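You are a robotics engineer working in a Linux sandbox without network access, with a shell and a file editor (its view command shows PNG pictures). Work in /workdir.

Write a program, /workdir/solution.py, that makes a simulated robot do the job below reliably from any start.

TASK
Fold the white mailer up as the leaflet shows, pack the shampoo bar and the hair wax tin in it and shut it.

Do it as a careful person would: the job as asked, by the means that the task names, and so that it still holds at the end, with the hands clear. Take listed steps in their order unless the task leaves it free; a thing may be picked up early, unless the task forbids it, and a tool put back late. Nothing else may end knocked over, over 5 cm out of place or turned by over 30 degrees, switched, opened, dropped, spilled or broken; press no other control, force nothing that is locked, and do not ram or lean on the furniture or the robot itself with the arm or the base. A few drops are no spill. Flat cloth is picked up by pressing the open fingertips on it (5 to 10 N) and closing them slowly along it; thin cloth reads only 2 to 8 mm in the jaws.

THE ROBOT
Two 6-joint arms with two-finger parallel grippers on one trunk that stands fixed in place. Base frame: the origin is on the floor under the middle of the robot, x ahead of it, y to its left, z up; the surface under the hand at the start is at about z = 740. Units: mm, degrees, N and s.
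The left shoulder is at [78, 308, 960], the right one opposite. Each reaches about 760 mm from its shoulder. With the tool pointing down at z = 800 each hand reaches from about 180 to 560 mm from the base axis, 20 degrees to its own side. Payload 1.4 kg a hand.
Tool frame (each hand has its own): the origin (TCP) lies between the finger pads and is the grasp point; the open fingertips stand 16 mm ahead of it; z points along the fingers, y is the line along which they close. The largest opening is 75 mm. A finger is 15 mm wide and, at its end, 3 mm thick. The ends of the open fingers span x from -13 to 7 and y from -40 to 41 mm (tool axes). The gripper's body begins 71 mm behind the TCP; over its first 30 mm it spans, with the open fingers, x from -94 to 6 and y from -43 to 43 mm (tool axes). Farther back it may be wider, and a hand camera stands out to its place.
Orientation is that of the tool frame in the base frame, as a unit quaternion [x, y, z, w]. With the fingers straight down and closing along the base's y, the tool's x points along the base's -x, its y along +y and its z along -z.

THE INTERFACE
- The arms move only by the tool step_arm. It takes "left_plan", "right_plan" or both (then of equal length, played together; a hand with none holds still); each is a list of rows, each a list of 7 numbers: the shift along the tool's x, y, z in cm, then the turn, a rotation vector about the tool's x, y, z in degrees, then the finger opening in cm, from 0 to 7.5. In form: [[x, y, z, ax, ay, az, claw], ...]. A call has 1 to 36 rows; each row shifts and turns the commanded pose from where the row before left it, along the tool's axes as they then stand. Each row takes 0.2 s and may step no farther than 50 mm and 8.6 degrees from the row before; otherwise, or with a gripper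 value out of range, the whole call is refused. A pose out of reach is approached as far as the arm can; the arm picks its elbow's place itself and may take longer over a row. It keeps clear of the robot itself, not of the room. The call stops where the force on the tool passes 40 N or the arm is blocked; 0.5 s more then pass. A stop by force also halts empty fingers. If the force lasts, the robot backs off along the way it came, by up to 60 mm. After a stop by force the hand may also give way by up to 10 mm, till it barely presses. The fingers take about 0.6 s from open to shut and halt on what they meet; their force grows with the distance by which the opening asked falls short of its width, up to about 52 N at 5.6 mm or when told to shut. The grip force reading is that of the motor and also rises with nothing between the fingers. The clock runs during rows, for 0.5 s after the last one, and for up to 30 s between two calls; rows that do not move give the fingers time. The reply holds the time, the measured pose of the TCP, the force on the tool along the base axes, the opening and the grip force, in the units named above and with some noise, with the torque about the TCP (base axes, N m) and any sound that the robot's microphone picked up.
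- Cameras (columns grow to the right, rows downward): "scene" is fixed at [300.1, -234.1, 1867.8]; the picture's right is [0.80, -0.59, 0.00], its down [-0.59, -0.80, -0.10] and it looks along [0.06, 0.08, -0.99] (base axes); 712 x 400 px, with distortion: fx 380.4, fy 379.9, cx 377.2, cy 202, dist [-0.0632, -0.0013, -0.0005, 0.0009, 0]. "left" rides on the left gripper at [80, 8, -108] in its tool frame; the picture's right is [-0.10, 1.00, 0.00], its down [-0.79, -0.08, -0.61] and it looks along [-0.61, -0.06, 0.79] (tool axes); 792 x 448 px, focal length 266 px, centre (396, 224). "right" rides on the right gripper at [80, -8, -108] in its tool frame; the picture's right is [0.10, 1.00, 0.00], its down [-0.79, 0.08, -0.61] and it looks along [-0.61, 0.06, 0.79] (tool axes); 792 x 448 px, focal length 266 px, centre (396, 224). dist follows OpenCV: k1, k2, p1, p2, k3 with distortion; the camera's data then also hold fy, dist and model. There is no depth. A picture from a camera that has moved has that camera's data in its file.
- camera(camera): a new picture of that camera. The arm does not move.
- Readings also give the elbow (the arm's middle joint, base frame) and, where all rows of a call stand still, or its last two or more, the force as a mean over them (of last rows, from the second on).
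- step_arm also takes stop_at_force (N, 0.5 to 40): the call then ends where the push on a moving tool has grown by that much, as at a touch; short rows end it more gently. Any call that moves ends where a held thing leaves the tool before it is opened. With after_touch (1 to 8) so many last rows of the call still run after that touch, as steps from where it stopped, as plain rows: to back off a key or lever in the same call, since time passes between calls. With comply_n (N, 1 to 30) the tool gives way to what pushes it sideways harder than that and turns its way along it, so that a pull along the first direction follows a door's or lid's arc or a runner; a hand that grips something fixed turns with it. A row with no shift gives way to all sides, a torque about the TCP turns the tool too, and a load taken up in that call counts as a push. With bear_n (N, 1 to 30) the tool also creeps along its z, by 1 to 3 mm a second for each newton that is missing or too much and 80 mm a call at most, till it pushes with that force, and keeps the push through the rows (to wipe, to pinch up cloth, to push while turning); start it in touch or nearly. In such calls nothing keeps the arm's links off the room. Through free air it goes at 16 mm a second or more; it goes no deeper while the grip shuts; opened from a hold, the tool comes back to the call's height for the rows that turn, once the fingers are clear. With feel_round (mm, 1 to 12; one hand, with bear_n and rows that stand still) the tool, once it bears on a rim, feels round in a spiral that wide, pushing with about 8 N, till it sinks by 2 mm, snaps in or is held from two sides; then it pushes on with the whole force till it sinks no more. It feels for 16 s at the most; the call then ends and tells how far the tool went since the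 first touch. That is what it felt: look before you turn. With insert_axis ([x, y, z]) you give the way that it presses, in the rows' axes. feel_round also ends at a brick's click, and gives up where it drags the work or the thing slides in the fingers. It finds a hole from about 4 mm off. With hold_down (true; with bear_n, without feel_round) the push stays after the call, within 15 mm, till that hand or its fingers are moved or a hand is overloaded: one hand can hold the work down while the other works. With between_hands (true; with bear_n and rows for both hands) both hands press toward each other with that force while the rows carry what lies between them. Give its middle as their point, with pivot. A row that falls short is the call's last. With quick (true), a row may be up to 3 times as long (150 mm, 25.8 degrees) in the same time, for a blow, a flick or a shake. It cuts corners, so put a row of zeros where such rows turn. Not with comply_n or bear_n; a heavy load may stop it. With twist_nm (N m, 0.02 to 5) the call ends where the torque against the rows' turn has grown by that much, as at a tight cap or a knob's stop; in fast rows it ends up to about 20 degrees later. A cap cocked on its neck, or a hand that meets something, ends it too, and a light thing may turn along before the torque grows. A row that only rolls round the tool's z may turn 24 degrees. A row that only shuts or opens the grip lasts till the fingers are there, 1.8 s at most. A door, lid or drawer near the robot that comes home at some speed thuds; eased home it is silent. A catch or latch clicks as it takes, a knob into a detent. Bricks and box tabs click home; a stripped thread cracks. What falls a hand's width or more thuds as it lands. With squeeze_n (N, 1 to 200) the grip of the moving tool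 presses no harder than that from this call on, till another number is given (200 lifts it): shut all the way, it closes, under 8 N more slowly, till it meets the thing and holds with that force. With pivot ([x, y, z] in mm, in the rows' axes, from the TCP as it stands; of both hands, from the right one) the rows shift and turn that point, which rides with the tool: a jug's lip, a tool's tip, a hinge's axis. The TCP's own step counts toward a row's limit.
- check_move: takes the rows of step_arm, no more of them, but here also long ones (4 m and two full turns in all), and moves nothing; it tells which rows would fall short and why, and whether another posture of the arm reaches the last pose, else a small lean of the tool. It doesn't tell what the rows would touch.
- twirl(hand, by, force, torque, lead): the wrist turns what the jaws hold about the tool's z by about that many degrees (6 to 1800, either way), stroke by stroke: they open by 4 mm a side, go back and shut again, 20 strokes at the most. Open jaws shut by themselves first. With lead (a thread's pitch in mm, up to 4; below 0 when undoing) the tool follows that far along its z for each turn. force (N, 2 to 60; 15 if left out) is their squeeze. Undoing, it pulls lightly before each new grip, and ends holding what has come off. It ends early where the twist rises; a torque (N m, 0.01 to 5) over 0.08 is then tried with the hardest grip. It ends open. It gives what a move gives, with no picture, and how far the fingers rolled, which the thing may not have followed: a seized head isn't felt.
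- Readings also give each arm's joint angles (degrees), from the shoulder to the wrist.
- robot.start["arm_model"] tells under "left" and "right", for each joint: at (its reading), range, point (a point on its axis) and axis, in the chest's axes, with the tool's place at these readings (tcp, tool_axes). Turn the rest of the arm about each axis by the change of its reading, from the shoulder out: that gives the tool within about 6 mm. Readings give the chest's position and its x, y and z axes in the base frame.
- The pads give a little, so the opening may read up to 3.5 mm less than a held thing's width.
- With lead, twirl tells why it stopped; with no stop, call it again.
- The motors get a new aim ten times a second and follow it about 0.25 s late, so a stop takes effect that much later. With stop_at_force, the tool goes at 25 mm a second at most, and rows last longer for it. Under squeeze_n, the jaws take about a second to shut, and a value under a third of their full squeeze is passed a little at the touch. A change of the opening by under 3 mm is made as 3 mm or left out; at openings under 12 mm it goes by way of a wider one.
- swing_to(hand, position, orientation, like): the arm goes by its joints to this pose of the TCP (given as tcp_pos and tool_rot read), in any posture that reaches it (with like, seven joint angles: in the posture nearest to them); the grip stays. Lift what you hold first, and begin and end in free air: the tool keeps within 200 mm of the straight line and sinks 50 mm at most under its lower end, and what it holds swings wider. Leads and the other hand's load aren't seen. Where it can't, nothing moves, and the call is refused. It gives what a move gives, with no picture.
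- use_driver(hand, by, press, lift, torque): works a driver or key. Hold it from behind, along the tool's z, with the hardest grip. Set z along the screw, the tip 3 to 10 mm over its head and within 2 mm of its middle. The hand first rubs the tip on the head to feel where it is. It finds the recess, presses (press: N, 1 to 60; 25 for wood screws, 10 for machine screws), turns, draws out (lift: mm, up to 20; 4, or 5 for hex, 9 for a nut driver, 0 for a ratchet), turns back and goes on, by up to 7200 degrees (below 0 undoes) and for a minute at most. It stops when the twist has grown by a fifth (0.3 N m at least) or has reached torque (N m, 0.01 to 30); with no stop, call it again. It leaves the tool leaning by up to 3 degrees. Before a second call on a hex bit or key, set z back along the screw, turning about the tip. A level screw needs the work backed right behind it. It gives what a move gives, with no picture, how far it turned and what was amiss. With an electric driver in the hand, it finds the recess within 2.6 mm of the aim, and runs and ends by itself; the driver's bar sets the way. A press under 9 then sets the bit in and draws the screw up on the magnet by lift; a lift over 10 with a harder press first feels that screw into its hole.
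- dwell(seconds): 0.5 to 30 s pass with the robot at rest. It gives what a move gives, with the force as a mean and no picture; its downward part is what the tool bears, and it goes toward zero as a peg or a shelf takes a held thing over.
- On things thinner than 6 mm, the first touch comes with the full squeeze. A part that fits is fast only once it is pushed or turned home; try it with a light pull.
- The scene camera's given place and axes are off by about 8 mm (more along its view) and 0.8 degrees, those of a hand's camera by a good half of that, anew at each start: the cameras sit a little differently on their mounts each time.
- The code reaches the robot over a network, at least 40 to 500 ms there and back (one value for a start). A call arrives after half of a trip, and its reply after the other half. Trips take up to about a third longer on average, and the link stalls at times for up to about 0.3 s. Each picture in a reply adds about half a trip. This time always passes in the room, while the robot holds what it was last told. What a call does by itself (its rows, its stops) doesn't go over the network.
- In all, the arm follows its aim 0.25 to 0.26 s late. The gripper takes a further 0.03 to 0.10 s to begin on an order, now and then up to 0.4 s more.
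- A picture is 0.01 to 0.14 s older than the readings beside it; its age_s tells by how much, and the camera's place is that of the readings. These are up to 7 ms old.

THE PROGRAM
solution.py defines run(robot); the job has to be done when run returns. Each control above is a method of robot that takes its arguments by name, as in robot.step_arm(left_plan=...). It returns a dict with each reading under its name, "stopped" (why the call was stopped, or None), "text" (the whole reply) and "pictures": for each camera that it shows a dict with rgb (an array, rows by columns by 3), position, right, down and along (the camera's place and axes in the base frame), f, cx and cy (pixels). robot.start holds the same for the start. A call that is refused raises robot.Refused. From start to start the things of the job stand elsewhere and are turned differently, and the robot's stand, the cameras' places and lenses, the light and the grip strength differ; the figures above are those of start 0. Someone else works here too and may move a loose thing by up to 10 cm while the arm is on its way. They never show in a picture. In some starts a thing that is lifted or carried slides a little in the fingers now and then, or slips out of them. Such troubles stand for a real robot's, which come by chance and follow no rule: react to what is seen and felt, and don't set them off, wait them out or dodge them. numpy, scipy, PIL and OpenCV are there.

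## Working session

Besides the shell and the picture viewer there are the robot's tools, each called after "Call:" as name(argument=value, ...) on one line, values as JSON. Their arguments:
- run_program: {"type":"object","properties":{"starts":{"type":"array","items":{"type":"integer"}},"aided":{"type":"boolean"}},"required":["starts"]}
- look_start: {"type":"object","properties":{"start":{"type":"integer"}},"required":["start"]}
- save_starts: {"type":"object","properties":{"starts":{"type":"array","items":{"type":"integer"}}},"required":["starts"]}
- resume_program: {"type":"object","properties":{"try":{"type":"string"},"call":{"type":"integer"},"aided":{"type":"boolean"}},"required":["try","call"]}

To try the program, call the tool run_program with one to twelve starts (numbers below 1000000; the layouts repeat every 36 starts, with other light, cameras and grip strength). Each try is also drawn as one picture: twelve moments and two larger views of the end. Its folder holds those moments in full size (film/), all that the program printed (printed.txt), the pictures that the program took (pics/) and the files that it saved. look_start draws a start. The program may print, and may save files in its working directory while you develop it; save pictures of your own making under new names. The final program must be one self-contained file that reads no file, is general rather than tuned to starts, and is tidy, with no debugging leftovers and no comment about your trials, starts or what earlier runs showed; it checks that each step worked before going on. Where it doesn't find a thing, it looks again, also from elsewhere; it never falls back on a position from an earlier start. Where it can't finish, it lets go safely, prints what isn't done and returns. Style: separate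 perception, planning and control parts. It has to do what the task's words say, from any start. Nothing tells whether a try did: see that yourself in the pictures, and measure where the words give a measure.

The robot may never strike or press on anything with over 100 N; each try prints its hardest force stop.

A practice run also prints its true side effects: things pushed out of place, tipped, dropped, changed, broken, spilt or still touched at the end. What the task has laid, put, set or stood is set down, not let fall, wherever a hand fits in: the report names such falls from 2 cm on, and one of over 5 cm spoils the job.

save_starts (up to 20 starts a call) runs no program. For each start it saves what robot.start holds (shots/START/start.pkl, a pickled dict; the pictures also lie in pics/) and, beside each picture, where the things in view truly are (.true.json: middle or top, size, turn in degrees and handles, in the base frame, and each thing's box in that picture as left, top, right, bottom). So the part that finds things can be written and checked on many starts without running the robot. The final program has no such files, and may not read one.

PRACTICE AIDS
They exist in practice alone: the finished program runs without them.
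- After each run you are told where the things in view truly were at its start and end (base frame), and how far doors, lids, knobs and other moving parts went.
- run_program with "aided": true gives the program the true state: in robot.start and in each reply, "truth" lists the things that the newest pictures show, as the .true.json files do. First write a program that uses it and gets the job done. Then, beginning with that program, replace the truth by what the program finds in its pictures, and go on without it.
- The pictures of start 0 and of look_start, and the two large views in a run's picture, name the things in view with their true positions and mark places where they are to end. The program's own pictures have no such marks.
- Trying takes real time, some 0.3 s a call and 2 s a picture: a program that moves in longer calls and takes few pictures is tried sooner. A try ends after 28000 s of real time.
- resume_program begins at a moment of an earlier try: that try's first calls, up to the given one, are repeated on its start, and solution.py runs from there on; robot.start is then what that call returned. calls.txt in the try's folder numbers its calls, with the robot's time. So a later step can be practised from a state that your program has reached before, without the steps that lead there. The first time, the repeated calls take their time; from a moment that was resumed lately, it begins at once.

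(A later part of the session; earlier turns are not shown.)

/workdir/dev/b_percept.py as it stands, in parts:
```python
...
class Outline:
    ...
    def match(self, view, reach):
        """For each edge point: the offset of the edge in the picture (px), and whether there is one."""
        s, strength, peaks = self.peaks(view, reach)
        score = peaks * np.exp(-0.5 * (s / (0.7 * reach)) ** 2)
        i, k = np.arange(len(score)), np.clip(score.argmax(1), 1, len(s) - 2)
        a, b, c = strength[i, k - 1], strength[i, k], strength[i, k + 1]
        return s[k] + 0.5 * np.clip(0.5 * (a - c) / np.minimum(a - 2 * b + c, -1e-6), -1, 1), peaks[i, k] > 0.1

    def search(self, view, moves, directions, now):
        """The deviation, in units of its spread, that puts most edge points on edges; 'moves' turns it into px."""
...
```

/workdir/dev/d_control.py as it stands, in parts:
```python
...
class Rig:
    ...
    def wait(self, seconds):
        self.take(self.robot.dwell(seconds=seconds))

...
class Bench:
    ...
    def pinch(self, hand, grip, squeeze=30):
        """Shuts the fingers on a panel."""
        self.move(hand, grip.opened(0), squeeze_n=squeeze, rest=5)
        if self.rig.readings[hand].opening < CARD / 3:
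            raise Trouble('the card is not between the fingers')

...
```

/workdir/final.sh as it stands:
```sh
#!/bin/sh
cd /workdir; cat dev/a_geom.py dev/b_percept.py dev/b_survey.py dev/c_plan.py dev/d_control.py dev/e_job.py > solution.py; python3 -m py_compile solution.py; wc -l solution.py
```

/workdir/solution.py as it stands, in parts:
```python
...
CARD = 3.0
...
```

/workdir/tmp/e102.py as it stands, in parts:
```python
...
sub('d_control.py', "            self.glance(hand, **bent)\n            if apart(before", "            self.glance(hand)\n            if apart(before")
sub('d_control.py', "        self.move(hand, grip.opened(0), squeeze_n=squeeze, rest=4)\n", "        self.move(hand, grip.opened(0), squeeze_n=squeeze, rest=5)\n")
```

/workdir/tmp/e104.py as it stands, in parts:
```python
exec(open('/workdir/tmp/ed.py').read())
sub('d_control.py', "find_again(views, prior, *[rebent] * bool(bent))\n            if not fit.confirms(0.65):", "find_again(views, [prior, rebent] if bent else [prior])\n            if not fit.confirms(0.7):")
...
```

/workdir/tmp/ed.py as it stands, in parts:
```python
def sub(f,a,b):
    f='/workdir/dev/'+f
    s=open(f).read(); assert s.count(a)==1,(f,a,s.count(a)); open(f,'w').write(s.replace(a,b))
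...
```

Call:
run_program(starts=[203,204,205,206], aided=true)

```text
start 203: the program ran to its end; ended at 755 s after 424 calls; force stops 0; side effects: none; picture: runs/100_start203/film.png
truly, at the start (base frame, mm): white mailer middle [356.0, 61.0, 741.0], turned -75.0 degrees; shampoo bar middle [451.0, 364.0, 750.0], turned 131.0 degrees; white mailer inside top [360.0, 62.0, 743.0], turned -75.0 degrees; hair wax tin middle [496.0, -317.0, 749.0], turned 152.0 degrees; white mailer left inner wall middle [311.0, 236.0, 741.0], turned to -0.0 degrees (shut 90.0, open 0.0); white mailer left wall top middle [319.0, 204.0, 741.0], turned to -0.0 degrees (shut 90.0, open 0.0); white mailer right inner wall middle [402.0, -114.0, 741.0], turned to -0.0 degrees (shut 90.0, open 0.0); white mailer left outer wall middle [328.0, 171.0, 741.0], turned to -0.0 degrees (shut 90.0, open 0.0); white mailer right wall top middle [393.0, -82.0, 741.0], turned to -0.0 degrees (shut 90.0, open 0.0); white mailer left front ear middle [253.0, 140.0, 741.0], turned to -0.0 degrees (shut 90.0, open 0.0)
truly, at the end (base frame, mm): white mailer middle [400.0, 5.0, 741.0], turned -88.0 degrees; shampoo bar middle [473.0, 464.0, 750.0], turned 180.0 degrees; white mailer inside top [404.0, 5.0, 743.0], turned -88.0 degrees; hair wax tin middle [476.0, -452.0, 749.0], turned 152.0 degrees; white mailer left lid wing middle [452.0, 101.0, 852.0], turned to 0.7 degrees (shut 90.0, open 0.0); white mailer right lid wing middle [458.0, -88.0, 852.0], turned to -1.3 degrees (shut 90.0, open 0.0); white mailer right wall top middle [402.0, -75.0, 802.0], turned to 94.2 degrees (shut 90.0, open 0.0); white mailer left wall top middle [398.0, 85.0, 802.0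], turned to 94.0 degrees (shut 90.0, open 0.0); white mailer right outer wall middle [402.0, -79.0, 772.0], turned to 89.6 degrees (shut 90.0, open 0.0); white mailer left outer wall middle [398.0, 88.0, 772.0], turned to 89.6 degrees (shut 90.0, open 0.0); white mailer right inner wall middle [402.0, -71.0, 772.0], turned to 85.2 degrees (shut 90.0, open 0.0); white mailer left inner wall middle [398.0, 81.0, 772.0], turned to 85.3 degrees (shut 90.0, open 0.0); white mailer right back ear middle [431.0, -74.0, 771.0], turned to 90.0 degrees (shut 90.0, open 0.0); white mailer left back ear middle [427.0, 86.0, 771.0], turned to 89.4 degrees (shut 90.0, open 0.0); white mailer tuck flap middle [459.0, 6.0, 929.0], turned to -1.2 degrees (shut 90.0, open 0.0); white mailer lid middle [455.0, 6.0, 852.0], turned to -2.2 degrees (shut 90.0, open 0.0)
truly, parts that move: white mailer left inner wall turns from 90 (shut) to 0 (open) degrees: -0 at the start, -0 to 112.2 on the way, 85.3 at the end; white mailer left wall top turns from 90 (shut) to 0 (open) degrees: -0 at the start, -0 to 98 on the way, 94 at the end; white mailer right inner wall turns from 90 (shut) to 0 (open) degrees: -0 at the start, -0 to 108.9 on the way, 85.2 at the end; white mailer left outer wall turns from 90 (shut) to 0 (open) degrees: -0 at the start, -0 to 90.5 on the way, 89.6 at the end; white mailer right wall top turns from 90 (shut) to 0 (open) degrees: -0 at the start, -0 to 98.8 on the way, 94.2 at the end; white mailer left front ear turns from 90 (shut) to 0 (open) degrees: -0 at the start, -10.1 to 161.7 on the way, 89.4 at the end; white mailer left back ear turns from 90 (shut) to 0 (open) degrees: 0 at the start, -21.8 to 153.1 on the way, 89.4 at the end; white mailer left lid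 wing turns from 90 (shut) to 0 (open) degrees: 0 at the start, 0 to 0.7 on the way, 0.7 at the end
Trouble when trying to fold the left wall: injected.

start 204: the program ran to its end; ended at 798 s after 402 calls; force stops 1, the hardest at 40 N; side effects: none; picture: runs/100_start204/film.png
truly, at the start (base frame, mm): white mailer middle [377.0, -125.0, 741.0], turned -122.0 degrees; shampoo bar middle [313.0, 245.0, 750.0], turned -110.0 degrees; white mailer inside top [381.0, -127.0, 743.0], turned -122.0 degrees; hair wax tin middle [385.0, -490.0, 749.0], turned 175.0 degrees; white mailer right wall top middle [300.0, -251.0, 741.0], turned to -0.0 degrees (shut 90.0, open 0.0); white mailer right inner wall middle [282.0, -279.0, 741.0], turned to -0.0 degrees (shut 90.0, open 0.0); white mailer right outer wall middle [317.0, -222.0, 741.0], turned to -0.0 degrees (shut 90.0, open 0.0); white mailer left front ear middle [362.0, 5.0, 741.0], turned to -0.0 degrees (shut 90.0, open 0.0); white mailer right back ear middle [392.0, -254.0, 741.0], turned to 0.0 degrees (shut 90.0, open 0.0); white mailer right front ear middle [255.0, -170.0, 741.0], turned to -0.0 degrees (shut 90.0, open 0.0); white mailer front wall middle [308.0, -82.0, 741.0], turned to 0.0 degrees (shut 90.0, open 0.0); white mailer left outer wall middle [437.0, -28.0, 741.0], turned to -0.0 degrees (shut 90.0, open 0.0); white mailer right lid wing middle [466.0, -290.0, 741.0], turned to 0.0 degrees (shut 90.0, open 0.0); white mailer back wall middle [447.0, -168.0, 741.0], turned to -0.0 degrees (shut 90.0, open 0.0); white mailer left wall top middle [455.0, 1.0, 741.0], turned to -0.0 degrees (shut 90.0, open 0.0); white mailer left inner wall middle [472.0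, 29.0, 741.0], turned to -0.0 degrees (shut 90.0, open 0.0)
truly, at the end (base frame, mm): white mailer middle [416.0, -4.0, 741.0], turned -91.0 degrees; shampoo bar middle [485.0, 452.0, 750.0], turned -180.0 degrees; white mailer inside top [420.0, -4.0, 743.0], turned -91.0 degrees; hair wax tin middle [385.0, -490.0, 749.0], turned 175.0 degrees; white mailer left lid wing middle [470.0, 90.0, 852.0], turned to 1.3 degrees (shut 90.0, open 0.0); white mailer right lid wing middle [468.0, -99.0, 852.0], turned to -0.0 degrees (shut 90.0, open 0.0); white mailer left wall top middle [417.0, 76.0, 802.0], turned to 94.1 degrees (shut 90.0, open 0.0); white mailer right wall top middle [415.0, -84.0, 802.0], turned to 94.1 degrees (shut 90.0, open 0.0); white mailer left outer wall middle [417.0, 80.0, 772.0], turned to 89.6 degrees (shut 90.0, open 0.0); white mailer right outer wall middle [415.0, -87.0, 772.0], turned to 89.6 degrees (shut 90.0, open 0.0); white mailer left inner wall middle [417.0, 73.0, 772.0], turned to 85.2 degrees (shut 90.0, open 0.0); white mailer right inner wall middle [415.0, -80.0, 772.0], turned to 85.2 degrees (shut 90.0, open 0.0); white mailer left back ear middle [446.0, 76.0, 771.0], turned to 89.4 degrees (shut 90.0, open 0.0); white mailer right back ear middle [444.0, -84.0, 771.0], turned to 89.7 degrees (shut 90.0, open 0.0); white mailer tuck flap middle [473.0, -4.0, 929.0], turned to -1.1 degrees (shut 90.0, open 0.0); white mailer lid middle [470.0, -4.0, 852.0], turned to -1.4 degrees (shut 90.0, open 0.0)
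truly, parts that move: white mailer right wall top turns from 90 (shut) to 0 (open) degrees: -0 at the start, -0 to 98.6 on the way, 94.1 at the end; white mailer right inner wall turns from 90 (shut) to 0 (open) degrees: -0 at the start, -0 to 112.3 on the way, 85.2 at the end; white mailer right outer wall turns from 90 (shut) to 0 (open) degrees: -0 at the start, -0.2 to 90.5 on the way, 89.6 at the end; white mailer left front ear turns from 90 (shut) to 0 (open) degrees: -0 at the start, -2.2 to 167.5 on the way, 89.6 at the end; white mailer right back ear turns from 90 (shut) to 0 (open) degrees: 0 at the start, -23.5 to 171.8 on the way, 89.7 at the end; white mailer right front ear turns from 90 (shut) to 0 (open) degrees: -0 at the start, -2.2 to 166.8 on the way, 90 at the end; white mailer front wall turns from 90 (shut) to 0 (open) degrees: 0 at the start, 0 to 135.5 on the way, 89.8 at the end; white mailer left outer wall turns from 90 (shut) to 0 (open) degrees: -0 at the start, -0.1 to 90.5 on the way, 89.6 at the end
Trouble when trying to fold the right wall: injected.

start 205: the program ran to its end; ended at 820 s after 379 calls; force stops 0; side effects: none; picture: runs/100_start205/film.png
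truly, at the start (base frame, mm): white mailer middle [420.0, -5.0, 741.0], turned 30.0 degrees; shampoo bar middle [601.0, 261.0, 750.0], turned -72.0 degrees; white mailer inside top [418.0, -1.0, 743.0], turned 30.0 degrees; hair wax tin middle [477.0, -329.0, 749.0], turned 31.0 degrees; white mailer tuck flap middle [300.0, 202.0, 741.0], turned to -0.0 degrees (shut 90.0, open 0.0); white mailer right lid wing middle [420.0, 183.0, 741.0], turned to 0.0 degrees (shut 90.0, open 0.0); white mailer lid middle [338.0, 136.0, 741.0], turned to -0.0 degrees (shut 90.0, open 0.0)
truly, at the end (base frame, mm): white mailer middle [411.0, -5.0, 741.0], turned -91.0 degrees; shampoo bar middle [478.0, 454.0, 750.0], turned 0.0 degrees; white mailer inside top [415.0, -6.0, 743.0], turned -91.0 degrees; hair wax tin middle [474.0, -462.0, 749.0], turned 31.0 degrees; white mailer right lid wing middle [464.0, -101.0, 852.0], turned to -1.3 degrees (shut 90.0, open 0.0); white mailer left lid wing middle [467.0, 88.0, 852.0], turned to 0.7 degrees (shut 90.0, open 0.0); white mailer left wall top middle [413.0, 75.0, 802.0], turned to 93.9 degrees (shut 90.0, open 0.0); white mailer right wall top middle [410.0, -86.0, 802.0], turned to 94.2 degrees (shut 90.0, open 0.0); white mailer left outer wall middle [413.0, 78.0, 772.0], turned to 89.6 degrees (shut 90.0, open 0.0); white mailer right outer wall middle [410.0, -89.0, 772.0], turned to 89.6 degrees (shut 90.0, open 0.0); white mailer left inner wall middle [413.0, 71.0, 772.0], turned to 85.4 degrees (shut 90.0, open 0.0); white mailer right inner wall middle [410.0, -82.0, 772.0], turned to 85.2 degrees (shut 90.0, open 0.0); white mailer right back ear middle [439.0, -86.0, 771.0], turned to 89.4 degrees (shut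 90.0, open 0.0); white mailer left back ear middle [442.0, 74.0, 771.0], turned to 89.7 degrees (shut 90.0, open 0.0); white mailer tuck flap middle [469.0, -7.0, 929.0], turned to -1.0 degrees (shut 90.0, open 0.0); white mailer lid middle [466.0, -7.0, 852.0], turned to -1.9 degrees (shut 90.0, open 0.0)
truly, parts that move: white mailer tuck flap turns from 90 (shut) to 0 (open) degrees: -0 at the start, -1.4 to 5.9 on the way, -1 at the end; white mailer right lid wing turns from 90 (shut) to 0 (open) degrees: 0 at the start, -2 to 0 on the way, -1.3 at the end; white mailer lid turns from 90 (shut) to 0 (open) degrees: -0 at the start, -17.9 to 31.8 on the way, -1.9 at the end; white mailer left front ear turns from 90 (shut) to 0 (open) degrees: -0 at the start, -13.6 to 165.3 on the way, 90 at the end; white mailer left inner wall turns from 90 (shut) to 0 (open) degrees: -0 at the start, -0 to 109.6 on the way, 85.4 at the end; white mailer right back ear turns from 90 (shut) to 0 (open) degrees: 0 at the start, -24.5 to 170.1 on the way, 89.4 at the end; white mailer left lid wing turns from 90 (shut) to 0 (open) degrees: 0 at the start, 0 to 0.7 on the way, 0.7 at the end; white mailer left wall top turns from 90 (shut) to 0 (open) degrees: -0 at the start, -0 to 98 on the way, 93.9 at the end
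Trouble when trying to turn the mailer: a pose was out of reach.

start 206: the program ran to its end; ended at 728 s after 384 calls; force stops 0; side effects: none; picture: runs/100_start206/film.png
truly, at the start (base frame, mm): white mailer middle [343.0, -45.0, 741.0], turned -167.0 degrees; shampoo bar middle [443.0, 338.0, 750.0], turned 104.0 degrees; white mailer inside top [344.0, -49.0, 743.0], turned -167.0 degrees; hair wax tin middle [366.0, -389.0, 749.0], turned 51.0 degrees; white mailer right back ear middle [260.0, -146.0, 741.0], turned to 0.0 degrees (shut 90.0, open 0.0); white mailer back wall middle [361.0, -125.0, 741.0], turned to -0.0 degrees (shut 90.0, open 0.0); white mailer front wall middle [325.0, 35.0, 741.0], turned to 0.0 degrees (shut 90.0, open 0.0); white mailer right lid wing middle [286.0, -224.0, 741.0], turned to 0.0 degrees (shut 90.0, open 0.0); white mailer lid middle [378.0, -203.0, 741.0], turned to -0.0 degrees (shut 90.0, open 0.0); white mailer right outer wall middle [232.0, -69.0, 741.0], turned to -0.0 degrees (shut 90.0, open 0.0); white mailer left front ear middle [425.0, 56.0, 741.0], turned to -0.0 degrees (shut 90.0, open 0.0); white mailer right front ear middle [225.0, 12.0, 741.0], turned to -0.0 degrees (shut 90.0, open 0.0); white mailer right wall top middle [199.0, -77.0, 741.0], turned to -0.0 degrees (shut 90.0, open 0.0); white mailer right inner wall middle [166.0, -84.0, 741.0], turned to -0.0 degrees (shut 90.0, open 0.0); white mailer tuck flap middle [395.0, -278.0, 741.0], turned to -0.0 degrees (shut 90.0, open 0.0); white mailer left back ear middle [460.0, -101.0, 741.0], turned to 0.0 degrees (shut 90.0, open 0.0)
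truly, at the end (base frame, mm): white mailer middle [428.0, -6.0, 741.0], turned -89.0 degrees; shampoo bar middle [484.0, 454.0, 750.0], turned -180.0 degrees; white mailer inside top [432.0, -5.0, 743.0], turned -89.0 degrees; hair wax tin middle [489.0, -467.0, 749.0], turned 22.0 degrees; white mailer left lid wing middle [480.0, 89.0, 852.0], turned to 1.3 degrees (shut 90.0, open 0.0); white mailer right lid wing middle [483.0, -99.0, 852.0], turned to -0.0 degrees (shut 90.0, open 0.0); white mailer right wall top middle [429.0, -86.0, 802.0], turned to 94.3 degrees (shut 90.0, open 0.0); white mailer left wall top middle [427.0, 75.0, 802.0], turned to 94.0 degrees (shut 90.0, open 0.0); white mailer right outer wall middle [429.0, -89.0, 772.0], turned to 89.6 degrees (shut 90.0, open 0.0); white mailer left outer wall middle [427.0, 78.0, 772.0], turned to 89.6 degrees (shut 90.0, open 0.0); white mailer right inner wall middle [428.0, -82.0, 772.0], turned to 85.0 degrees (shut 90.0, open 0.0); white mailer left inner wall middle [427.0, 71.0, 772.0], turned to 85.3 degrees (shut 90.0, open 0.0); white mailer right back ear middle [458.0, -85.0, 771.0], turned to 89.7 degrees (shut 90.0, open 0.0); white mailer tuck flap middle [486.0, -5.0, 929.0], turned to -1.3 degrees (shut 90.0, open 0.0); white mailer front wall middle [376.0, -6.0, 772.0], turned to 90.3 degrees (shut 90.0, open 0.0); white mailer lid middle [482.0, -5.0, 852.0], turned to -2.1 degrees (shut 90.0, open 0.0)
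truly, parts that move: white mailer right back ear turns from 90 (shut) to 0 (open) degrees: 0 at the start, -18.1 to 168.7 on the way, 89.7 at the end; white mailer back wall turns from 90 (shut) to 0 (open) degrees: -0 at the start, -0 to 142.9 on the way, 89.4 at the end; white mailer front wall turns from 90 (shut) to 0 (open) degrees: 0 at the start, 0 to 142.9 on the way, 90.3 at the end; white mailer right lid wing turns from 90 (shut) to 0 (open) degrees: 0 at the start, 0 to 0 on the way, -0 at the end; white mailer lid turns from 90 (shut) to 0 (open) degrees: -0 at the start, -18.5 to 30.1 on the way, -2.1 at the end; white mailer right outer wall turns from 90 (shut) to 0 (open) degrees: -0 at the start, -0 to 90.5 on the way, 89.6 at the end; white mailer left front ear turns from 90 (shut) to 0 (open) degrees: -0 at the start, -18.1 to 162.1 on the way, 89.4 at the end; white mailer right front ear turns from 90 (shut) to 0 (open) degrees: -0 at the start, -18.1 to 167.2 on the way, 89.7 at the end
Trouble when trying to fold the left wall: the card is not between the fingers.
```

```bash
cd /workdir && for s in 203 204 205 206; do echo "=== $s"; grep -E "@@@@|####|!!|====.*(turn|wall)|pinch:|grip_front|  G .*(attempt|slide_mailer)|slack" runs/100_start$s/log.txt | awk '/turn the mailer|SHOVE/{p=1} p' | grep -vE "^[0-9]+ t[0-9]+ grip_front.* d\[-?[0-3] -?[0-3] -?[0-3]\].* \| $" | cut -c1-150 | head -42; done; grep -n "stopped" runs/100_start204/texts.txt | cut -c1-250
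```

```text
=== 203
==== 202 t312 turn the mailer
  G 204-204 grip_front:1809 l 0.91/107 0.1s B[413 14 1] err[7.5 -6.2 -0.5]  | 
207 t321 pinch:1439 l[-21 -55 37] d[-1 2 -3] F[4 -6 -1] w4 | 
  G 212-214 slide_mailer:1827 slr 0.92/508 0.3s B[415 -3 -89] err[7.2 -6.9 -0.4]  | 
@@@@ SHOVE 0 30 20 0
  G 216-216 grip_front:1809 r 0.75/108 0.1s B[414 -3 -89] err[5.9 -6.7 -0.5]  | 
220 t342 pinch:1439 r[19 -59 38] d[-1 -1 -1] F[-1 3 -0] w11 | 
  G 225-227 slide_mailer:1827 slr 0.93/807 0.2s B[413 27 -69] err[6.7 -6.9 -0.2]  | 
==== 227 t352 fold the left wall
#### TROUBLE 227 Trouble('injected')
  G 236-238 attempt:2181 slr 0.93/806 13.5s B[413 27 -69] err[6.8 -7.4 -0.2]  | 
  G 243-243 grip_front:1809 l 0.74/114 0.1s B[412 27 -69] err[6.2 -7.2 -0.1]  | 
246 t383 pinch:1439 l[-18 -59 39] d[2 -0 -0] F[-4 -2 0] w10 | 
  G 251-253 slide_mailer:1827 slr 0.96/480 0.2s B[416 0 -90] err[6.6 -7.5 -0.5]  | 
  G 255-255 grip_front:1809 r 0.85/109 0.1s B[414 0 -90] err[4.9 -7.8 -0.7]  | 
259 t402 pinch:1439 r[43 -57 33] d[-1 1 1] F[0 2 1] w4 | 
  G 334-334 grip_front:1809 r 0.88/64 0.1s B[411 -5 -89] err[6.1 -7.4 -1.0] topL=90/94 | 
338 t578 pinch:1439 r[37 -52 32] d[0 -0 -1] F[0 -1 0] w3 | 
==== 354 t610 fold the right wall
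  G 356-356 grip_front:1809 l 0.83/148 0.1s B[409 -5 -89] err[6.7 -7.5 -0.0] topL=90/94 innerL=90/85 | 
359 t620 pinch:1439 l[-43 -50 33] d[1 2 -0] F[-1 2 1] w3 | box[404 2 742 -89 1]
=== 204
==== 173 t314 turn the mailer
  G 175-175 grip_front:1809 r 0.95/130 0.1s B[409 -20 179] err[-2.2 6.5 0.9]  | 
176 t322 grip_front:1809 r[38 -62 73] d[1 3 -4] F[0 0 0] w45 | 
180 t328 pinch:1439 r[20 -59 39] d[-0 -1 -1] F[6 10 0] w14 | 
  G 185-187 slide_mailer:1827 slr 0.95/647 0.3s B[419 1 -90] err[-0.7 4.5 0.1]  | 
@@@@ SHOVE 0 0 0 -15
==== 187 t340 fold the left wall
188 t346 grip_front:1809 r[59 -81 66] d[-5 -0 2] F[-1 0 1] w47 | 
  G 189-189 grip_front:1809 r 0.80/139 0.1s B[418 0 -90] err[-2.4 4.3 -0.1] front=65/78 | 
193 t354 pinch:1439 r[44 -64 31] d[-0 1 0] F[0 0 0] w2 | front=64 back=78
  G 264-264 grip_front:1809 r 0.89/84 0.1s B[416 -4 -90] err[-2.4 4.1 0.8] topL=90/94 | 
270 t526 pinch:1439 r[36 -50 34] d[-1 1 1] F[-1 2 1] w3 | 
@@@@ SHOVE 10 -35 -18 0
  G 288-288 grip_front:1809 l 0.88/172 0.1s B[414 -5 -90] err[-2.2 2.9 1.0] topL=90/94 innerL=90/85 | 
292 t574 pinch:1439 l[-19 -51 40] d[1 1 -0] F[-0 1 -0] w4 | 
  G 297-299 slide_mailer:1827 slr 0.87/759 0.3s B[423 -39 -108] err[-0.9 3.6 0.7] topL=90/94 | 
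==== 299 t583 fold the right wall
#### TROUBLE 299 Trouble('injected')
  G 308-310 attempt:2181 slr 0.68/685 5.9s B[422 -37 -108] err[-1.8 6.0 0.9] topL=90/94 | 
  G 315-315 grip_front:1809 r 0.88/48 0.1s B[423 -38 -108] err[-0.9 5.1 0.5] topL=90/94 innerL=90/85 | 
318 t612 pinch:1439 r[19 -49 40] d[-1 1 0] F[-4 2 -1] w3 | box[426 -43 742 -109 0]
  G 323-325 slide_mailer:1827 slr 0.90/798 0.3s B[417 -2 -90] err[-1.7 4.7 0.9] topL=90/94 innerL=90/85 | 
  G 327-327 grip_front:1809 l 0.82/143 0.1s B[416 -3 -90] err[-2.6 4.4 1.1] topL=90/94 innerL=90/85 | 
331 t634 pinch:1439 l[-43 -51 32] d[1 -0 -1] F[0 2 0] w2 | back=89
=== 205
@@@@ SHOVE 0 0 0 -38
==== 173 t331 turn the mailer
   !! STOP a pose was out of reach
174 t338 grip_front:1809 l[-29 -51 158] d[8 54 102] F[-2 3 -0] w29 MARGIN1 | 
#### TROUBLE 174 Trouble('a pose was out of reach')
   !! STOP a pose was out of reach
  G 187-189 attempt:2181 slr 0.93/633 2.6s B[410 16 2] err[1.4 3.1 -0.4] feR=-6/-1 | 
  G 191-191 grip_front:1809 l 0.94/132 0.1s B[412 16 2] err[3.4 2.8 -0.5] feR=-6/-1 | 
195 t375 pinch:1439 l[-18 -57 40] d[2 -2 -0] F[5 -8 0] w3 | 
  G 200-202 slide_mailer:1827 slr 0.97/723 0.3s B[418 1 -90] err[3.7 3.9 0.0]  | 
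==== 202 t388 fold the left wall
  G 204-204 grip_front:1809 r 0.75/127 0.1s B[417 2 -90] err[2.7 4.6 -0.2]  | 
208 t401 pinch:1439 r[43 -54 33] d[-1 2 0] F[3 -5 1] w3 | front=82
  G 281-281 grip_front:1809 r 0.85/68 0.1s B[416 -4 -91] err[1.6 4.8 0.3] topL=90/94 | 
284 t590 pinch:1439 r[35 -51 33] d[-1 1 0] F[0 -0 0] w3 | 
==== 301 t628 fold the right wall
  G 303-303 grip_front:1809 l 0.87/149 0.1s B[415 -4 -91] err[0.4 4.6 0.2] topL=90/94 innerL=90/85 | 
307 t642 pinch:1439 l[-44 -51 34] d[0 1 1] F[0 3 1] w3 | 
=== 206
==== 173 t286 turn the mailer
  G 175-175 grip_front:1809 r 0.93/103 0.1s B[407 -15 179] err[-2.2 4.6 -0.1]  | 
179 t298 pinch:1439 r[21 -55 38] d[1 0 -2] F[5 8 0] w3 | 
  G 184-186 slide_mailer:1827 slr 0.90/568 0.3s B[420 -1 -90] err[-3.0 4.1 -0.1]  | 
@@@@ SHOVE 0 0 0 -35
==== 186 t310 fold the left wall
  G 188-188 grip_front:1809 r 0.62/137 0.1s B[419 -1 -90] err[-4.0 4.2 -0.2] front=48/81 | 
191 t319 grip_front:1810 r[43 -71 26] d[-1 1 1] F[2 -4 3] w48 | box[429 -3 741 -89 0]
192 t322 pinch:1439 r[43 -71 25] d[-1 2 -0] F[-0 -1 2] w0 | 
#### TROUBLE 192 Trouble('the card is not between the fingers')
  G 204-206 attempt:2181 slr 0.90/595 2.7s B[426 0 -89] err[-3.4 3.2 -0.1]  | 
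  G 211-211 grip_front:1809 r 0.89/106 0.1s B[425 1 -89] err[-4.2 3.9 -0.3]  | 
215 t353 pinch:1439 r[43 -53 33] d[-1 2 1] F[1 -1 0] w3 | box[431 -3 742 -89 0]
  G 290-290 grip_front:1809 r 0.88/86 0.1s B[423 -6 -90] err[-4.4 4.1 -0.6] topL=90/94 | 
293 t527 pinch:1439 r[36 -51 34] d[-1 1 1] F[0 -1 0] w3 | 
==== 310 t562 fold the right wall
  G 312-312 grip_front:1809 l 0.82/169 0.1s B[423 -7 -90] err[-4.6 3.8 0.3] topL=90/94 innerL=90/85 | 
315 t572 pinch:1439 l[-44 -50 32] d[0 3 -1] F[-2 -1 0] w2 | box[430 -11 742 -90 1]
5837:stopped in row 20 (right hand): the held thing left the tool; the commanded pose is now the measured one
5923:stopped in row 10 (left hand): the force on the tool passed its limit at 40 N (the readings are from after the stop); the commanded pose is now the measured one
```

```bash
cd /workdir && for l in 5837 5923; do head -$l runs/100_start204/texts.txt | grep -E "^[0-9]+ (step_arm|dwell)" | tail -1; done; n=$(head -5837 runs/100_start204/texts.txt | grep -E "^[0-9]+ (step_arm|dwell)" | tail -1 | cut -d' ' -f1); awk -v n=$n '{split($0,a," "); if (a[1]+0>=n-12 && a[1]+0<=n+18) p=1; if (a[1]+0>n+18) p=0} p' runs/100_start204/log.txt | cut -c1-190
```

```text
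379 step_arm {'right_plan': 20} 
383 step_arm {'right_plan': 11, 'squeeze_n': 18} 
367 t711 raise_side:1909 r[238 -15 30] d[0 -0 2] F[-0 -1 1] w0 | 
368 t715 raise_side:1911 l[-52 -55 37] d[-2 -2 -4] F[2 3 -2] w2 | box[415 -4 751 -91 6]
369 t716 get_under:1711 r[240 -14 33] d[-0 1 -0] F[1 3 -1] w0 | 
370 t717 get_under:1712 r[225 -14 6] d[1 1 -2] F[0 -0 1] w0 | 
371 t718 get_under:1712 r[224 -14 6] d[0 1 -1] F[1 1 -2] w0 | 
372 t720 get_under:1712 r[224 -15 6] d[0 0 -1] F[1 1 -1] w0 | 
373 t721 get_under:1712 r[224 -15 7] d[1 0 -0] F[1 0 -1] w0 | 
374 t724 get_under:1713 r[194 -14 3] d[1 1 1] F[1 2 -2] w0 | 
375 t728 raise_side:1913 l[-54 -56 29] d[-8 -4 -4] F[-2 -1 22] w2 | box[416 -1 742 -90 0] topR=2 outerR=4
  G 376-376 raise_side:1915 r 0.84/224 0.1s B[414 4 -90] err[-2.1 4.7 0.3] innerL=90/85 topL=90/94 | 
377 t734 raise_side:1918 r[79 -16 115] d[-1 -1 4] F[2 1 -2] w0 | innerR=7 topR=8 outerR=88
378 t738 roll_over:1943 r[67 -4 57] d[-1 -4 -1] F[8 -0 4] w62 | topR=49 innerR=13 outerR=90
380 t747 roll_over:1944 l[-48 -55 28] d[-9 -5 -5] F[0 1 22] w2 | innerR=61 topR=98
381 t748 roll_over:1944 r[72 -2 30] d[-2 -2 -1] F[6 -3 0] w21 | 
382 t752 lock_wall:1953 r[76 -1 33] d[2 -1 -1] F[6 -3 0] w14 | innerR=93 topR=78
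384 t758 lock_wall:1953 l[-46 -55 28] d[-7 -5 -5] F[-1 -0 21] w2 | box[416 -3 742 -91 0] innerR=109 topR=71 feR=90
385 t760 lock_wall:1953 r[80 -2 33] d[3 -2 1] F[-0 -0 1] w10 | innerR=112 topR=67
386 t762 draw_down:1970 r[81 -2 32] d[1 -2 0] F[3 -3 2] w9 | innerR=105 topR=75
   ** 387 heard: click
387 t765 draw_down:1971 r[81 -8 18] d[1 -8 -14] F[-1 3 6] w10 | innerR=99 topR=81
388 t768 release:1446 r[81 -2 23] d[1 -2 -9] F[-1 1 -2] w30 | 
389 t770 release:1447 r[77 -34 125] d[-3 2 -1] F[0 0 -2] w30 | 
390 t773 press_wall:1978 r[81 6 70] d[1 -2 -2] F[2 -2 1] w0 | 
  G 391-391 press_wall:1978 r 0.81/139 0.1s B[414 3 -90] err[-2.0 6.0 1.1] topR=90/81 innerR=90/98 innerL=90/85 topL=90/94 | 
392 t774 press_wall:1978 r[79 9 72] d[-0 1 0] F[-0 1 -0] w0 | 
393 t776 press_wall:1978 r[80 8 72] d[0 -0 0] F[-0 -2 1] w0 | 
394 t780 press_wall:1979 r[81 -9 54] d[2 -17 -10] F[-0 1 26] w0 | topR=94 innerR=85
395 t785 let_go:1434 r[79 7 77] d[-1 -1 1] F[0 0 -2] w0 | 
396 t786 let_go:1435 r[109 -27 117] d[-1 0 0] F[-1 2 -1] w0 | 
397 t791 release:1446 l[-41 -52 32] d[-2 -2 -1] F[-1 0 2] w30 | 
```

```bash
cd /workdir && awk '/^38[1-4] step_arm/{p=1} /^385 step_arm/{p=0} p' runs/100_start204/texts.txt | grep -vE "elbow|chest|tool_rot|^ *$" | cut -c1-200; python3 - <<'E'
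import re,glob,collections
c=collections.Counter()
for f in sorted(glob.glob('runs/08[5-9]*/texts.txt')+glob.glob('runs/09*/texts.txt')+glob.glob('runs/1*/texts.txt')):
    L={}
    try:
        for l in open(f.replace('texts','log')):
            m=re.match(r'(\d+) t\d+ (\w+)',l)
            if m: L[int(m[1])]=m[2]
    except FileNotFoundError: continue
    for p in re.split(r'\n(?=\d+ (?:step_arm|camera|dwell) )',open(f).read()):
        m=re.search(r'stopped in row \d+ \((\w+) hand\): the force',p)
        if m:
            n=int(p.split()[0]); who=next((L[k] for k in range(n,n+4) if k in L),None)
            c[who,'mover' if m[1]+'_plan' in p.split('\n')[0] else 'holder']+=1
print(c)
E
```

```text
381 step_arm {'right_plan': 4} 
 t: 748.3
left_tcp_pos: [360.2, 49.8, 782.6]
left_force: [1.9, 1.0, 20.8]
left_wrist_torque: [-0.34, -0.06, 0.01]
left_gripper_width: 2.4
left_grasp_force: 32.5
left_joint angles: [34.1, 32.1, 0.0, 111.9, 21.1, 64.8, -53.5]
right_tcp_pos: [410.2, -70.9, 787.7]
right_force: [-2.8, -6.5, 0.5]
right_wrist_torque: [0.03, -0.06, -0.01]
right_gripper_width: 20.6
right_grasp_force: 5.6
right_joint angles: [35.9, 27.8, 0.0, 123.3, -5.1, 104.9, 32.2]
right joints allow a turn about the tool's z of: [80.0, -30.0]
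382 step_arm {'right_plan': 13, 'squeeze_n': 18} 
 t: 751.9
left_tcp_pos: [360.3, 49.7, 782.6]
left_force: [0.9, 0.5, 21.5]
left_wrist_torque: [-0.16, -0.18, 0.0]
left_gripper_width: 2.4
left_grasp_force: 32.6
left_joint angles: [34.1, 32.1, 0.0, 112.0, 21.0, 64.8, -53.5]
right_tcp_pos: [410.2, -74.3, 790.9]
right_force: [-3.1, -6.5, 0.4]
right_wrist_torque: [0.07, -0.11, 0.14]
right_gripper_width: 13.9
right_grasp_force: 14.2
right_joint angles: [36.6, 27.8, 0.0, 121.7, -1.7, 107.6, 31.9]
right joints allow a turn about the tool's z of: [80.0, -150.0]
383 step_arm {'right_plan': 11, 'squeeze_n': 18} 
 t: 754.5
left_tcp_pos: [364.0, 45.1, 786.8]
left_force: [2.6, -0.9, 2.2]
left_wrist_torque: [0.05, 0.04, 0.02]
left_gripper_width: 2.4
left_grasp_force: 32.7
left_joint angles: [34.0, 31.7, 0.0, 111.7, 20.4, 64.0, -53.5]
right_tcp_pos: [409.8, -78.1, 792.9]
right_force: [-1.5, -1.7, -0.6]
right_wrist_torque: [-0.22, -0.09, 0.03]
right_gripper_width: 9.1
right_grasp_force: 13.9
right_joint angles: [38.3, 28.7, 0.0, 118.7, 3.3, 112.4, 30.6]
right joints allow a turn about the tool's z of: [80.0, -80.0]
stops so far: 1, the hardest at 40 N
stopped in row 10 (left hand): the force on the tool passed its limit at 40 N (the readings are from after the stop); the commanded pose is now the measured one
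384 step_arm {'left_plan': 15} 
 t: 758.3
left_tcp_pos: [360.9, 47.6, 783.1]
left_force: [-0.5, 1.1, 21.3]
left_wrist_torque: [-0.29, -0.12, 0.01]
left_gripper_width: 2.4
left_grasp_force: 32.4
left_joint angles: [34.3, 32.2, 0.0, 111.5, 21.2, 64.7, -53.6]
right_tcp_pos: [409.1, -79.0, 792.0]
right_force: [-0.4, -0.4, 0.3]
right_wrist_torque: [-0.26, 0.09, 0.0]
right_gripper_width: 8.9
right_grasp_force: 34.3
right_joint angles: [38.3, 28.8, 0.0, 118.7, 3.5, 112.5, 30.6]
left joints allow a turn about the tool's z of: [60.0, -180.0]
stops so far: 1, the hardest at 40 N
Counter({('roll_over', 'holder'): 1, ('fold_ear', 'mover'): 1, ('drag', 'mover'): 1, ('lock_wall', 'holder'): 1})
```

```bash
cd /workdir && cat > tmp/e105.py <<'E'
exec(open('/workdir/tmp/ed.py').read())
sub('d_control.py', """squeeze_n=squeeze, rest=5)
""", """squeeze_n=squeeze, rest=4)
        for _ in range(3):
            if self.rig.readings[hand].opening > 1.1 * CARD:
                self.rig.wait(0.5)
""")
E
python3 tmp/e105.py && ./mk.sh && cp solution.py tmp/dry/solution.py && ./final.sh && cp solution.py tmp/final_101.py && rm -rf tmp/dev_backup_101 && cp -r dev tmp/dev_backup_101 && diff tmp/final_098.py solution.py | grep -c '^[<>]'; python3 -m pyflakes solution.py 2>&1 | head; awk 'length>130' solution.py | wc -l; md5sum solution.py
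```

```text
2201 solution.py
132
python3.13: No module named pyflakes
1
9b6bdf9d5c48f325a811051dbf5899f8  solution.py
```

Call:
run_program(starts=[210,211,212,213,214,215,216,217,218,219,220,221])

```text
start 210: the program ran to its end; ended at 1179 s after 567 calls; force stops 1, the hardest at 40 N; side effects: none; picture: runs/101_start210/film.png
truly, at the start (base frame, mm): white mailer middle [441.0, -21.0, 741.0], turned 136.0 degrees; shampoo bar middle [308.0, 391.0, 750.0], turned -159.0 degrees; white mailer inside top [438.0, -24.0, 743.0], turned 136.0 degrees; hair wax tin middle [443.0, -283.0, 749.0], turned 4.0 degrees; white mailer right inner wall middle [311.0, 105.0, 741.0], turned to -0.0 degrees (shut 90.0, open 0.0); white mailer right wall top middle [334.0, 82.0, 741.0], turned to -0.0 degrees (shut 90.0, open 0.0); white mailer right lid wing middle [260.0, -72.0, 741.0], turned to 0.0 degrees (shut 90.0, open 0.0); white mailer right outer wall middle [359.0, 59.0, 741.0], turned to -0.0 degrees (shut 90.0, open 0.0); white mailer lid middle [327.0, -137.0, 741.0], turned to -0.0 degrees (shut 90.0, open 0.0); white mailer tuck flap middle [274.0, -192.0, 741.0], turned to -0.0 degrees (shut 90.0, open 0.0); white mailer right front ear middle [423.0, 108.0, 741.0], turned to -0.0 degrees (shut 90.0, open 0.0); white mailer right back ear middle [311.0, -7.0, 741.0], turned to 0.0 degrees (shut 90.0, open 0.0); white mailer back wall middle [383.0, -80.0, 741.0], turned to -0.0 degrees (shut 90.0, open 0.0); white mailer left lid wing middle [395.0, -203.0, 741.0], turned to 0.0 degrees (shut 90.0, open 0.0); white mailer front wall middle [497.0, 38.0, 741.0], turned to 0.0 degrees (shut 90.0, open 0.0); white mailer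 left back ear middle [458.0, -150.0, 741.0], turned to 0.0 degrees (shut 90.0, open 0.0)
truly, at the end (base frame, mm): white mailer left wall top middle [418.0, 90.0, 802.0], turned to 93.9 degrees (shut 90.0, open 0.0); white mailer right wall top middle [424.0, -70.0, 802.0], turned to 94.0 degrees (shut 90.0, open 0.0); white mailer left outer wall middle [417.0, 94.0, 772.0], turned to 89.6 degrees (shut 90.0, open 0.0); white mailer left inner wall middle [418.0, 87.0, 772.0], turned to 85.4 degrees (shut 90.0, open 0.0); white mailer left lid wing middle [419.0, 82.0, 778.0], turned to 91.2 degrees (shut 90.0, open 0.0); white mailer right outer wall middle [424.0, -73.0, 772.0], turned to 89.6 degrees (shut 90.0, open 0.0); white mailer right inner wall middle [424.0, -66.0, 772.0], turned to 85.3 degrees (shut 90.0, open 0.0); white mailer right lid wing middle [425.0, -62.0, 778.0], turned to 89.2 degrees (shut 90.0, open 0.0); white mailer lid middle [421.0, 10.0, 800.0], turned to 91.5 degrees (shut 90.0, open 0.0); white mailer front wall middle [369.0, 8.0, 772.0], turned to 89.3 degrees (shut 90.0, open 0.0); white mailer back wall middle [472.0, 12.0, 772.0], turned to 91.1 degrees (shut 90.0, open 0.0)
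truly, parts that move: white mailer right inner wall turns from 90 (shut) to 0 (open) degrees: -0 at the start, -0 to 108.6 on the way, 85.3 at the end; white mailer right wall top turns from 90 (shut) to 0 (open) degrees: -0 at the start, -0 to 99.1 on the way, 94 at the end; white mailer right lid wing turns from 90 (shut) to 0 (open) degrees: 0 at the start, -0.1 to 150.7 on the way, 89.2 at the end; white mailer right outer wall turns from 90 (shut) to 0 (open) degrees: -0 at the start, -0 to 90.4 on the way, 89.6 at the end; white mailer lid turns from 90 (shut) to 0 (open) degrees: -0 at the start, -21.7 to 91.5 on the way, 91.5 at the end; white mailer tuck flap turns from 90 (shut) to 0 (open) degrees: -0 at the start, -1.4 to 120.4 on the way, 88.1 at the end; white mailer right front ear turns from 90 (shut) to 0 (open) degrees: -0 at the start, -8.4 to 163.4 on the way, 89.9 at the end; white mailer right back ear turns from 90 (shut) to 0 (open) degrees: 0 at the start, -19.4 to 168.2 on the way, 89.5 at the end
The mailer is folded, packed and shut.

start 211: the program ran to its end; ended at 967 s after 544 calls; force stops 0; side effects: none; picture: runs/101_start211/film.png
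truly, at the start (base frame, mm): white mailer middle [338.0, 152.0, 741.0], turned -131.0 degrees; shampoo bar middle [404.0, 411.0, 750.0], turned 132.0 degrees; white mailer inside top [341.0, 149.0, 743.0], turned -131.0 degrees; hair wax tin middle [399.0, -132.0, 749.0], turned 10.0 degrees; white mailer right inner wall middle [220.0, 15.0, 741.0], turned to -0.0 degrees (shut 90.0, open 0.0); white mailer right wall top middle [242.0, 40.0, 741.0], turned to -0.0 degrees (shut 90.0, open 0.0); white mailer right back ear middle [332.0, 21.0, 741.0], turned to 0.0 degrees (shut 90.0, open 0.0); white mailer right outer wall middle [264.0, 65.0, 741.0], turned to -0.0 degrees (shut 90.0, open 0.0); white mailer right lid wing middle [400.0, -26.0, 741.0], turned to 0.0 degrees (shut 90.0, open 0.0); white mailer right front ear middle [210.0, 126.0, 741.0], turned to -0.0 degrees (shut 90.0, open 0.0); white mailer left front ear middle [344.0, 282.0, 741.0], turned to -0.0 degrees (shut 90.0, open 0.0); white mailer front wall middle [276.0, 205.0, 741.0], turned to 0.0 degrees (shut 90.0, open 0.0); white mailer back wall middle [400.0, 98.0, 741.0], turned to -0.0 degrees (shut 90.0, open 0.0); white mailer lid middle [461.0, 46.0, 741.0], turned to -0.0 degrees (shut 90.0, open 0.0); white mailer left outer wall middle [412.0, 238.0, 741.0], turned to -0.0 degrees (shut 90.0, open 0.0); white mailer left wall top middle [434.0, 264.0, 741.0], turned to -0.0 degrees (shut 90.0, open 0.0)
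truly, at the end (base frame, mm): white mailer left wall top middle [415.0, 80.0, 802.0], turned to 94.0 degrees (shut 90.0, open 0.0); white mailer right wall top middle [415.0, -80.0, 802.0], turned to 94.1 degrees (shut 90.0, open 0.0); white mailer left outer wall middle [415.0, 83.0, 772.0], turned to 89.6 degrees (shut 90.0, open 0.0); white mailer right outer wall middle [415.0, -84.0, 772.0], turned to 89.6 degrees (shut 90.0, open 0.0); white mailer left inner wall middle [415.0, 76.0, 772.0], turned to 85.3 degrees (shut 90.0, open 0.0); white mailer left lid wing middle [417.0, 72.0, 778.0], turned to 89.0 degrees (shut 90.0, open 0.0); white mailer right inner wall middle [415.0, -77.0, 772.0], turned to 85.2 degrees (shut 90.0, open 0.0); white mailer right lid wing middle [416.0, -73.0, 778.0], turned to 89.3 degrees (shut 90.0, open 0.0); white mailer lid middle [416.0, 0.0, 800.0], turned to 91.5 degrees (shut 90.0, open 0.0); white mailer front wall middle [363.0, 0.0, 772.0], turned to 89.3 degrees (shut 90.0, open 0.0); white mailer tuck flap middle [366.0, 0.0, 771.0], turned to 88.1 degrees (shut 90.0, open 0.0); white mailer back wall middle [466.0, 0.0, 772.0], turned to 91.1 degrees (shut 90.0, open 0.0)
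truly, parts that move: white mailer right inner wall turns from 90 (shut) to 0 (open) degrees: -0 at the start, -0 to 108.8 on the way, 85.2 at the end; white mailer right wall top turns from 90 (shut) to 0 (open) degrees: -0 at the start, -0 to 98.7 on the way, 94.1 at the end; white mailer right back ear turns from 90 (shut) to 0 (open) degrees: 0 at the start, -20.4 to 172 on the way, 90.4 at the end; white mailer right outer wall turns from 90 (shut) to 0 (open) degrees: -0 at the start, -0 to 90.5 on the way, 89.6 at the end; white mailer right lid wing turns from 90 (shut) to 0 (open) degrees: 0 at the start, 0 to 151 on the way, 89.3 at the end; white mailer right front ear turns from 90 (shut) to 0 (open) degrees: -0 at the start, -11.6 to 164.2 on the way, 89.6 at the end; white mailer left front ear turns from 90 (shut) to 0 (open) degrees: -0 at the start, -11.6 to 164.6 on the way, 89.4 at the end; white mailer front wall turns from 90 (shut) to 0 (open) degrees: 0 at the start, 0 to 140.5 on the way, 89.3 at the end
The mailer is folded, packed and shut.

start 212: the program ran to its end; ended at 1328 s after 694 calls; force stops 0; side effects: none; picture: runs/101_start212/film.png
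truly, at the start (base frame, mm): white mailer middle [401.0, 131.0, 741.0], turned -74.0 degrees; shampoo bar middle [530.0, 534.0, 750.0], turned -167.0 degrees; white mailer inside top [405.0, 132.0, 743.0], turned -74.0 degrees; hair wax tin middle [529.0, -151.0, 749.0], turned 48.0 degrees; white mailer left inner wall middle [352.0, 305.0, 741.0], turned to -0.0 degrees (shut 90.0, open 0.0); white mailer left wall top middle [361.0, 274.0, 741.0], turned to -0.0 degrees (shut 90.0, open 0.0); white mailer left front ear middle [296.0, 208.0, 741.0], turned to -0.0 degrees (shut 90.0, open 0.0); white mailer left outer wall middle [370.0, 241.0, 741.0], turned to -0.0 degrees (shut 90.0, open 0.0); white mailer left back ear middle [451.0, 252.0, 741.0], turned to 0.0 degrees (shut 90.0, open 0.0); white mailer right inner wall middle [450.0, -43.0, 741.0], turned to -0.0 degrees (shut 90.0, open 0.0)
truly, at the end (base frame, mm): shampoo bar middle [403.0, -37.0, 753.0], turned 179.0 degrees; hair wax tin middle [412.0, 29.0, 752.0], turned 47.0 degrees; white mailer right wall top middle [413.0, -84.0, 802.0], turned to 93.9 degrees (shut 90.0, open 0.0); white mailer left wall top middle [414.0, 76.0, 802.0], turned to 94.0 degrees (shut 90.0, open 0.0); white mailer right outer wall middle [413.0, -88.0, 772.0], turned to 89.6 degrees (shut 90.0, open 0.0); white mailer right lid wing middle [412.0, -77.0, 788.0], turned to 88.8 degrees (shut 90.0, open 0.0); white mailer left outer wall middle [414.0, 79.0, 772.0], turned to 89.6 degrees (shut 90.0, open 0.0); white mailer left lid wing middle [413.0, 68.0, 788.0], turned to 89.0 degrees (shut 90.0, open 0.0); white mailer left inner wall middle [414.0, 72.0, 772.0], turned to 85.3 degrees (shut 90.0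, open 0.0); white mailer tuck flap middle [366.0, -4.0, 791.0], turned to 96.9 degrees (shut 90.0, open 0.0); white mailer lid middle [416.0, -4.0, 810.0], turned to 81.2 degrees (shut 90.0, open 0.0); white mailer front wall middle [361.0, -4.0, 772.0], turned to 89.6 degrees (shut 90.0, open 0.0); white mailer back wall middle [465.0, -5.0, 772.0], turned to 89.7 degrees (shut 90.0, open 0.0)
truly, parts that move: white mailer left inner wall turns from 90 (shut) to 0 (open) degrees: -0 at the start, -0 to 113.9 on the way, 85.3 at the end; white mailer left wall top turns from 90 (shut) to 0 (open) degrees: -0 at the start, -0 to 94.9 on the way, 94 at the end; white mailer left front ear turns from 90 (shut) to 0 (open) degrees: -0 at the start, -17.3 to 163.5 on the way, 89.4 at the end; white mailer left outer wall turns from 90 (shut) to 0 (open) degrees: -0 at the start, -0 to 90.5 on the way, 89.6 at the end; white mailer left back ear turns from 90 (shut) to 0 (open) degrees: 0 at the start, -14.3 to 167.6 on the way, 89.5 at the end; white mailer right inner wall turns from 90 (shut) to 0 (open) degrees: -0 at the start, -0 to 110.9 on the way, 85.4 at the end; white mailer left lid wing turns from 90 (shut) to 0 (open) degrees: 0 at the start, -0.1 to 150.4 on the way, 89 at the end; white mailer front wall turns from 90 (shut) to 0 (open) degrees: 0 at the start, 0 to 142.5 on the way, 89.6 at the end
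Trouble when trying to shut the lid: the lid is not shut.
Trouble when trying to shut the lid: the lid is not shut.
Trouble when trying to shut the lid: the lid is not shut.
Trouble when trying to shut the lid: the lid is not shut.
Trouble when trying to shut the lid: the lid is not shut.
Not done: shut the lid.

start 213: the program ran to its end; ended at 988 s after 582 calls; force stops 0; side effects: none; picture: runs/101_start213/film.png
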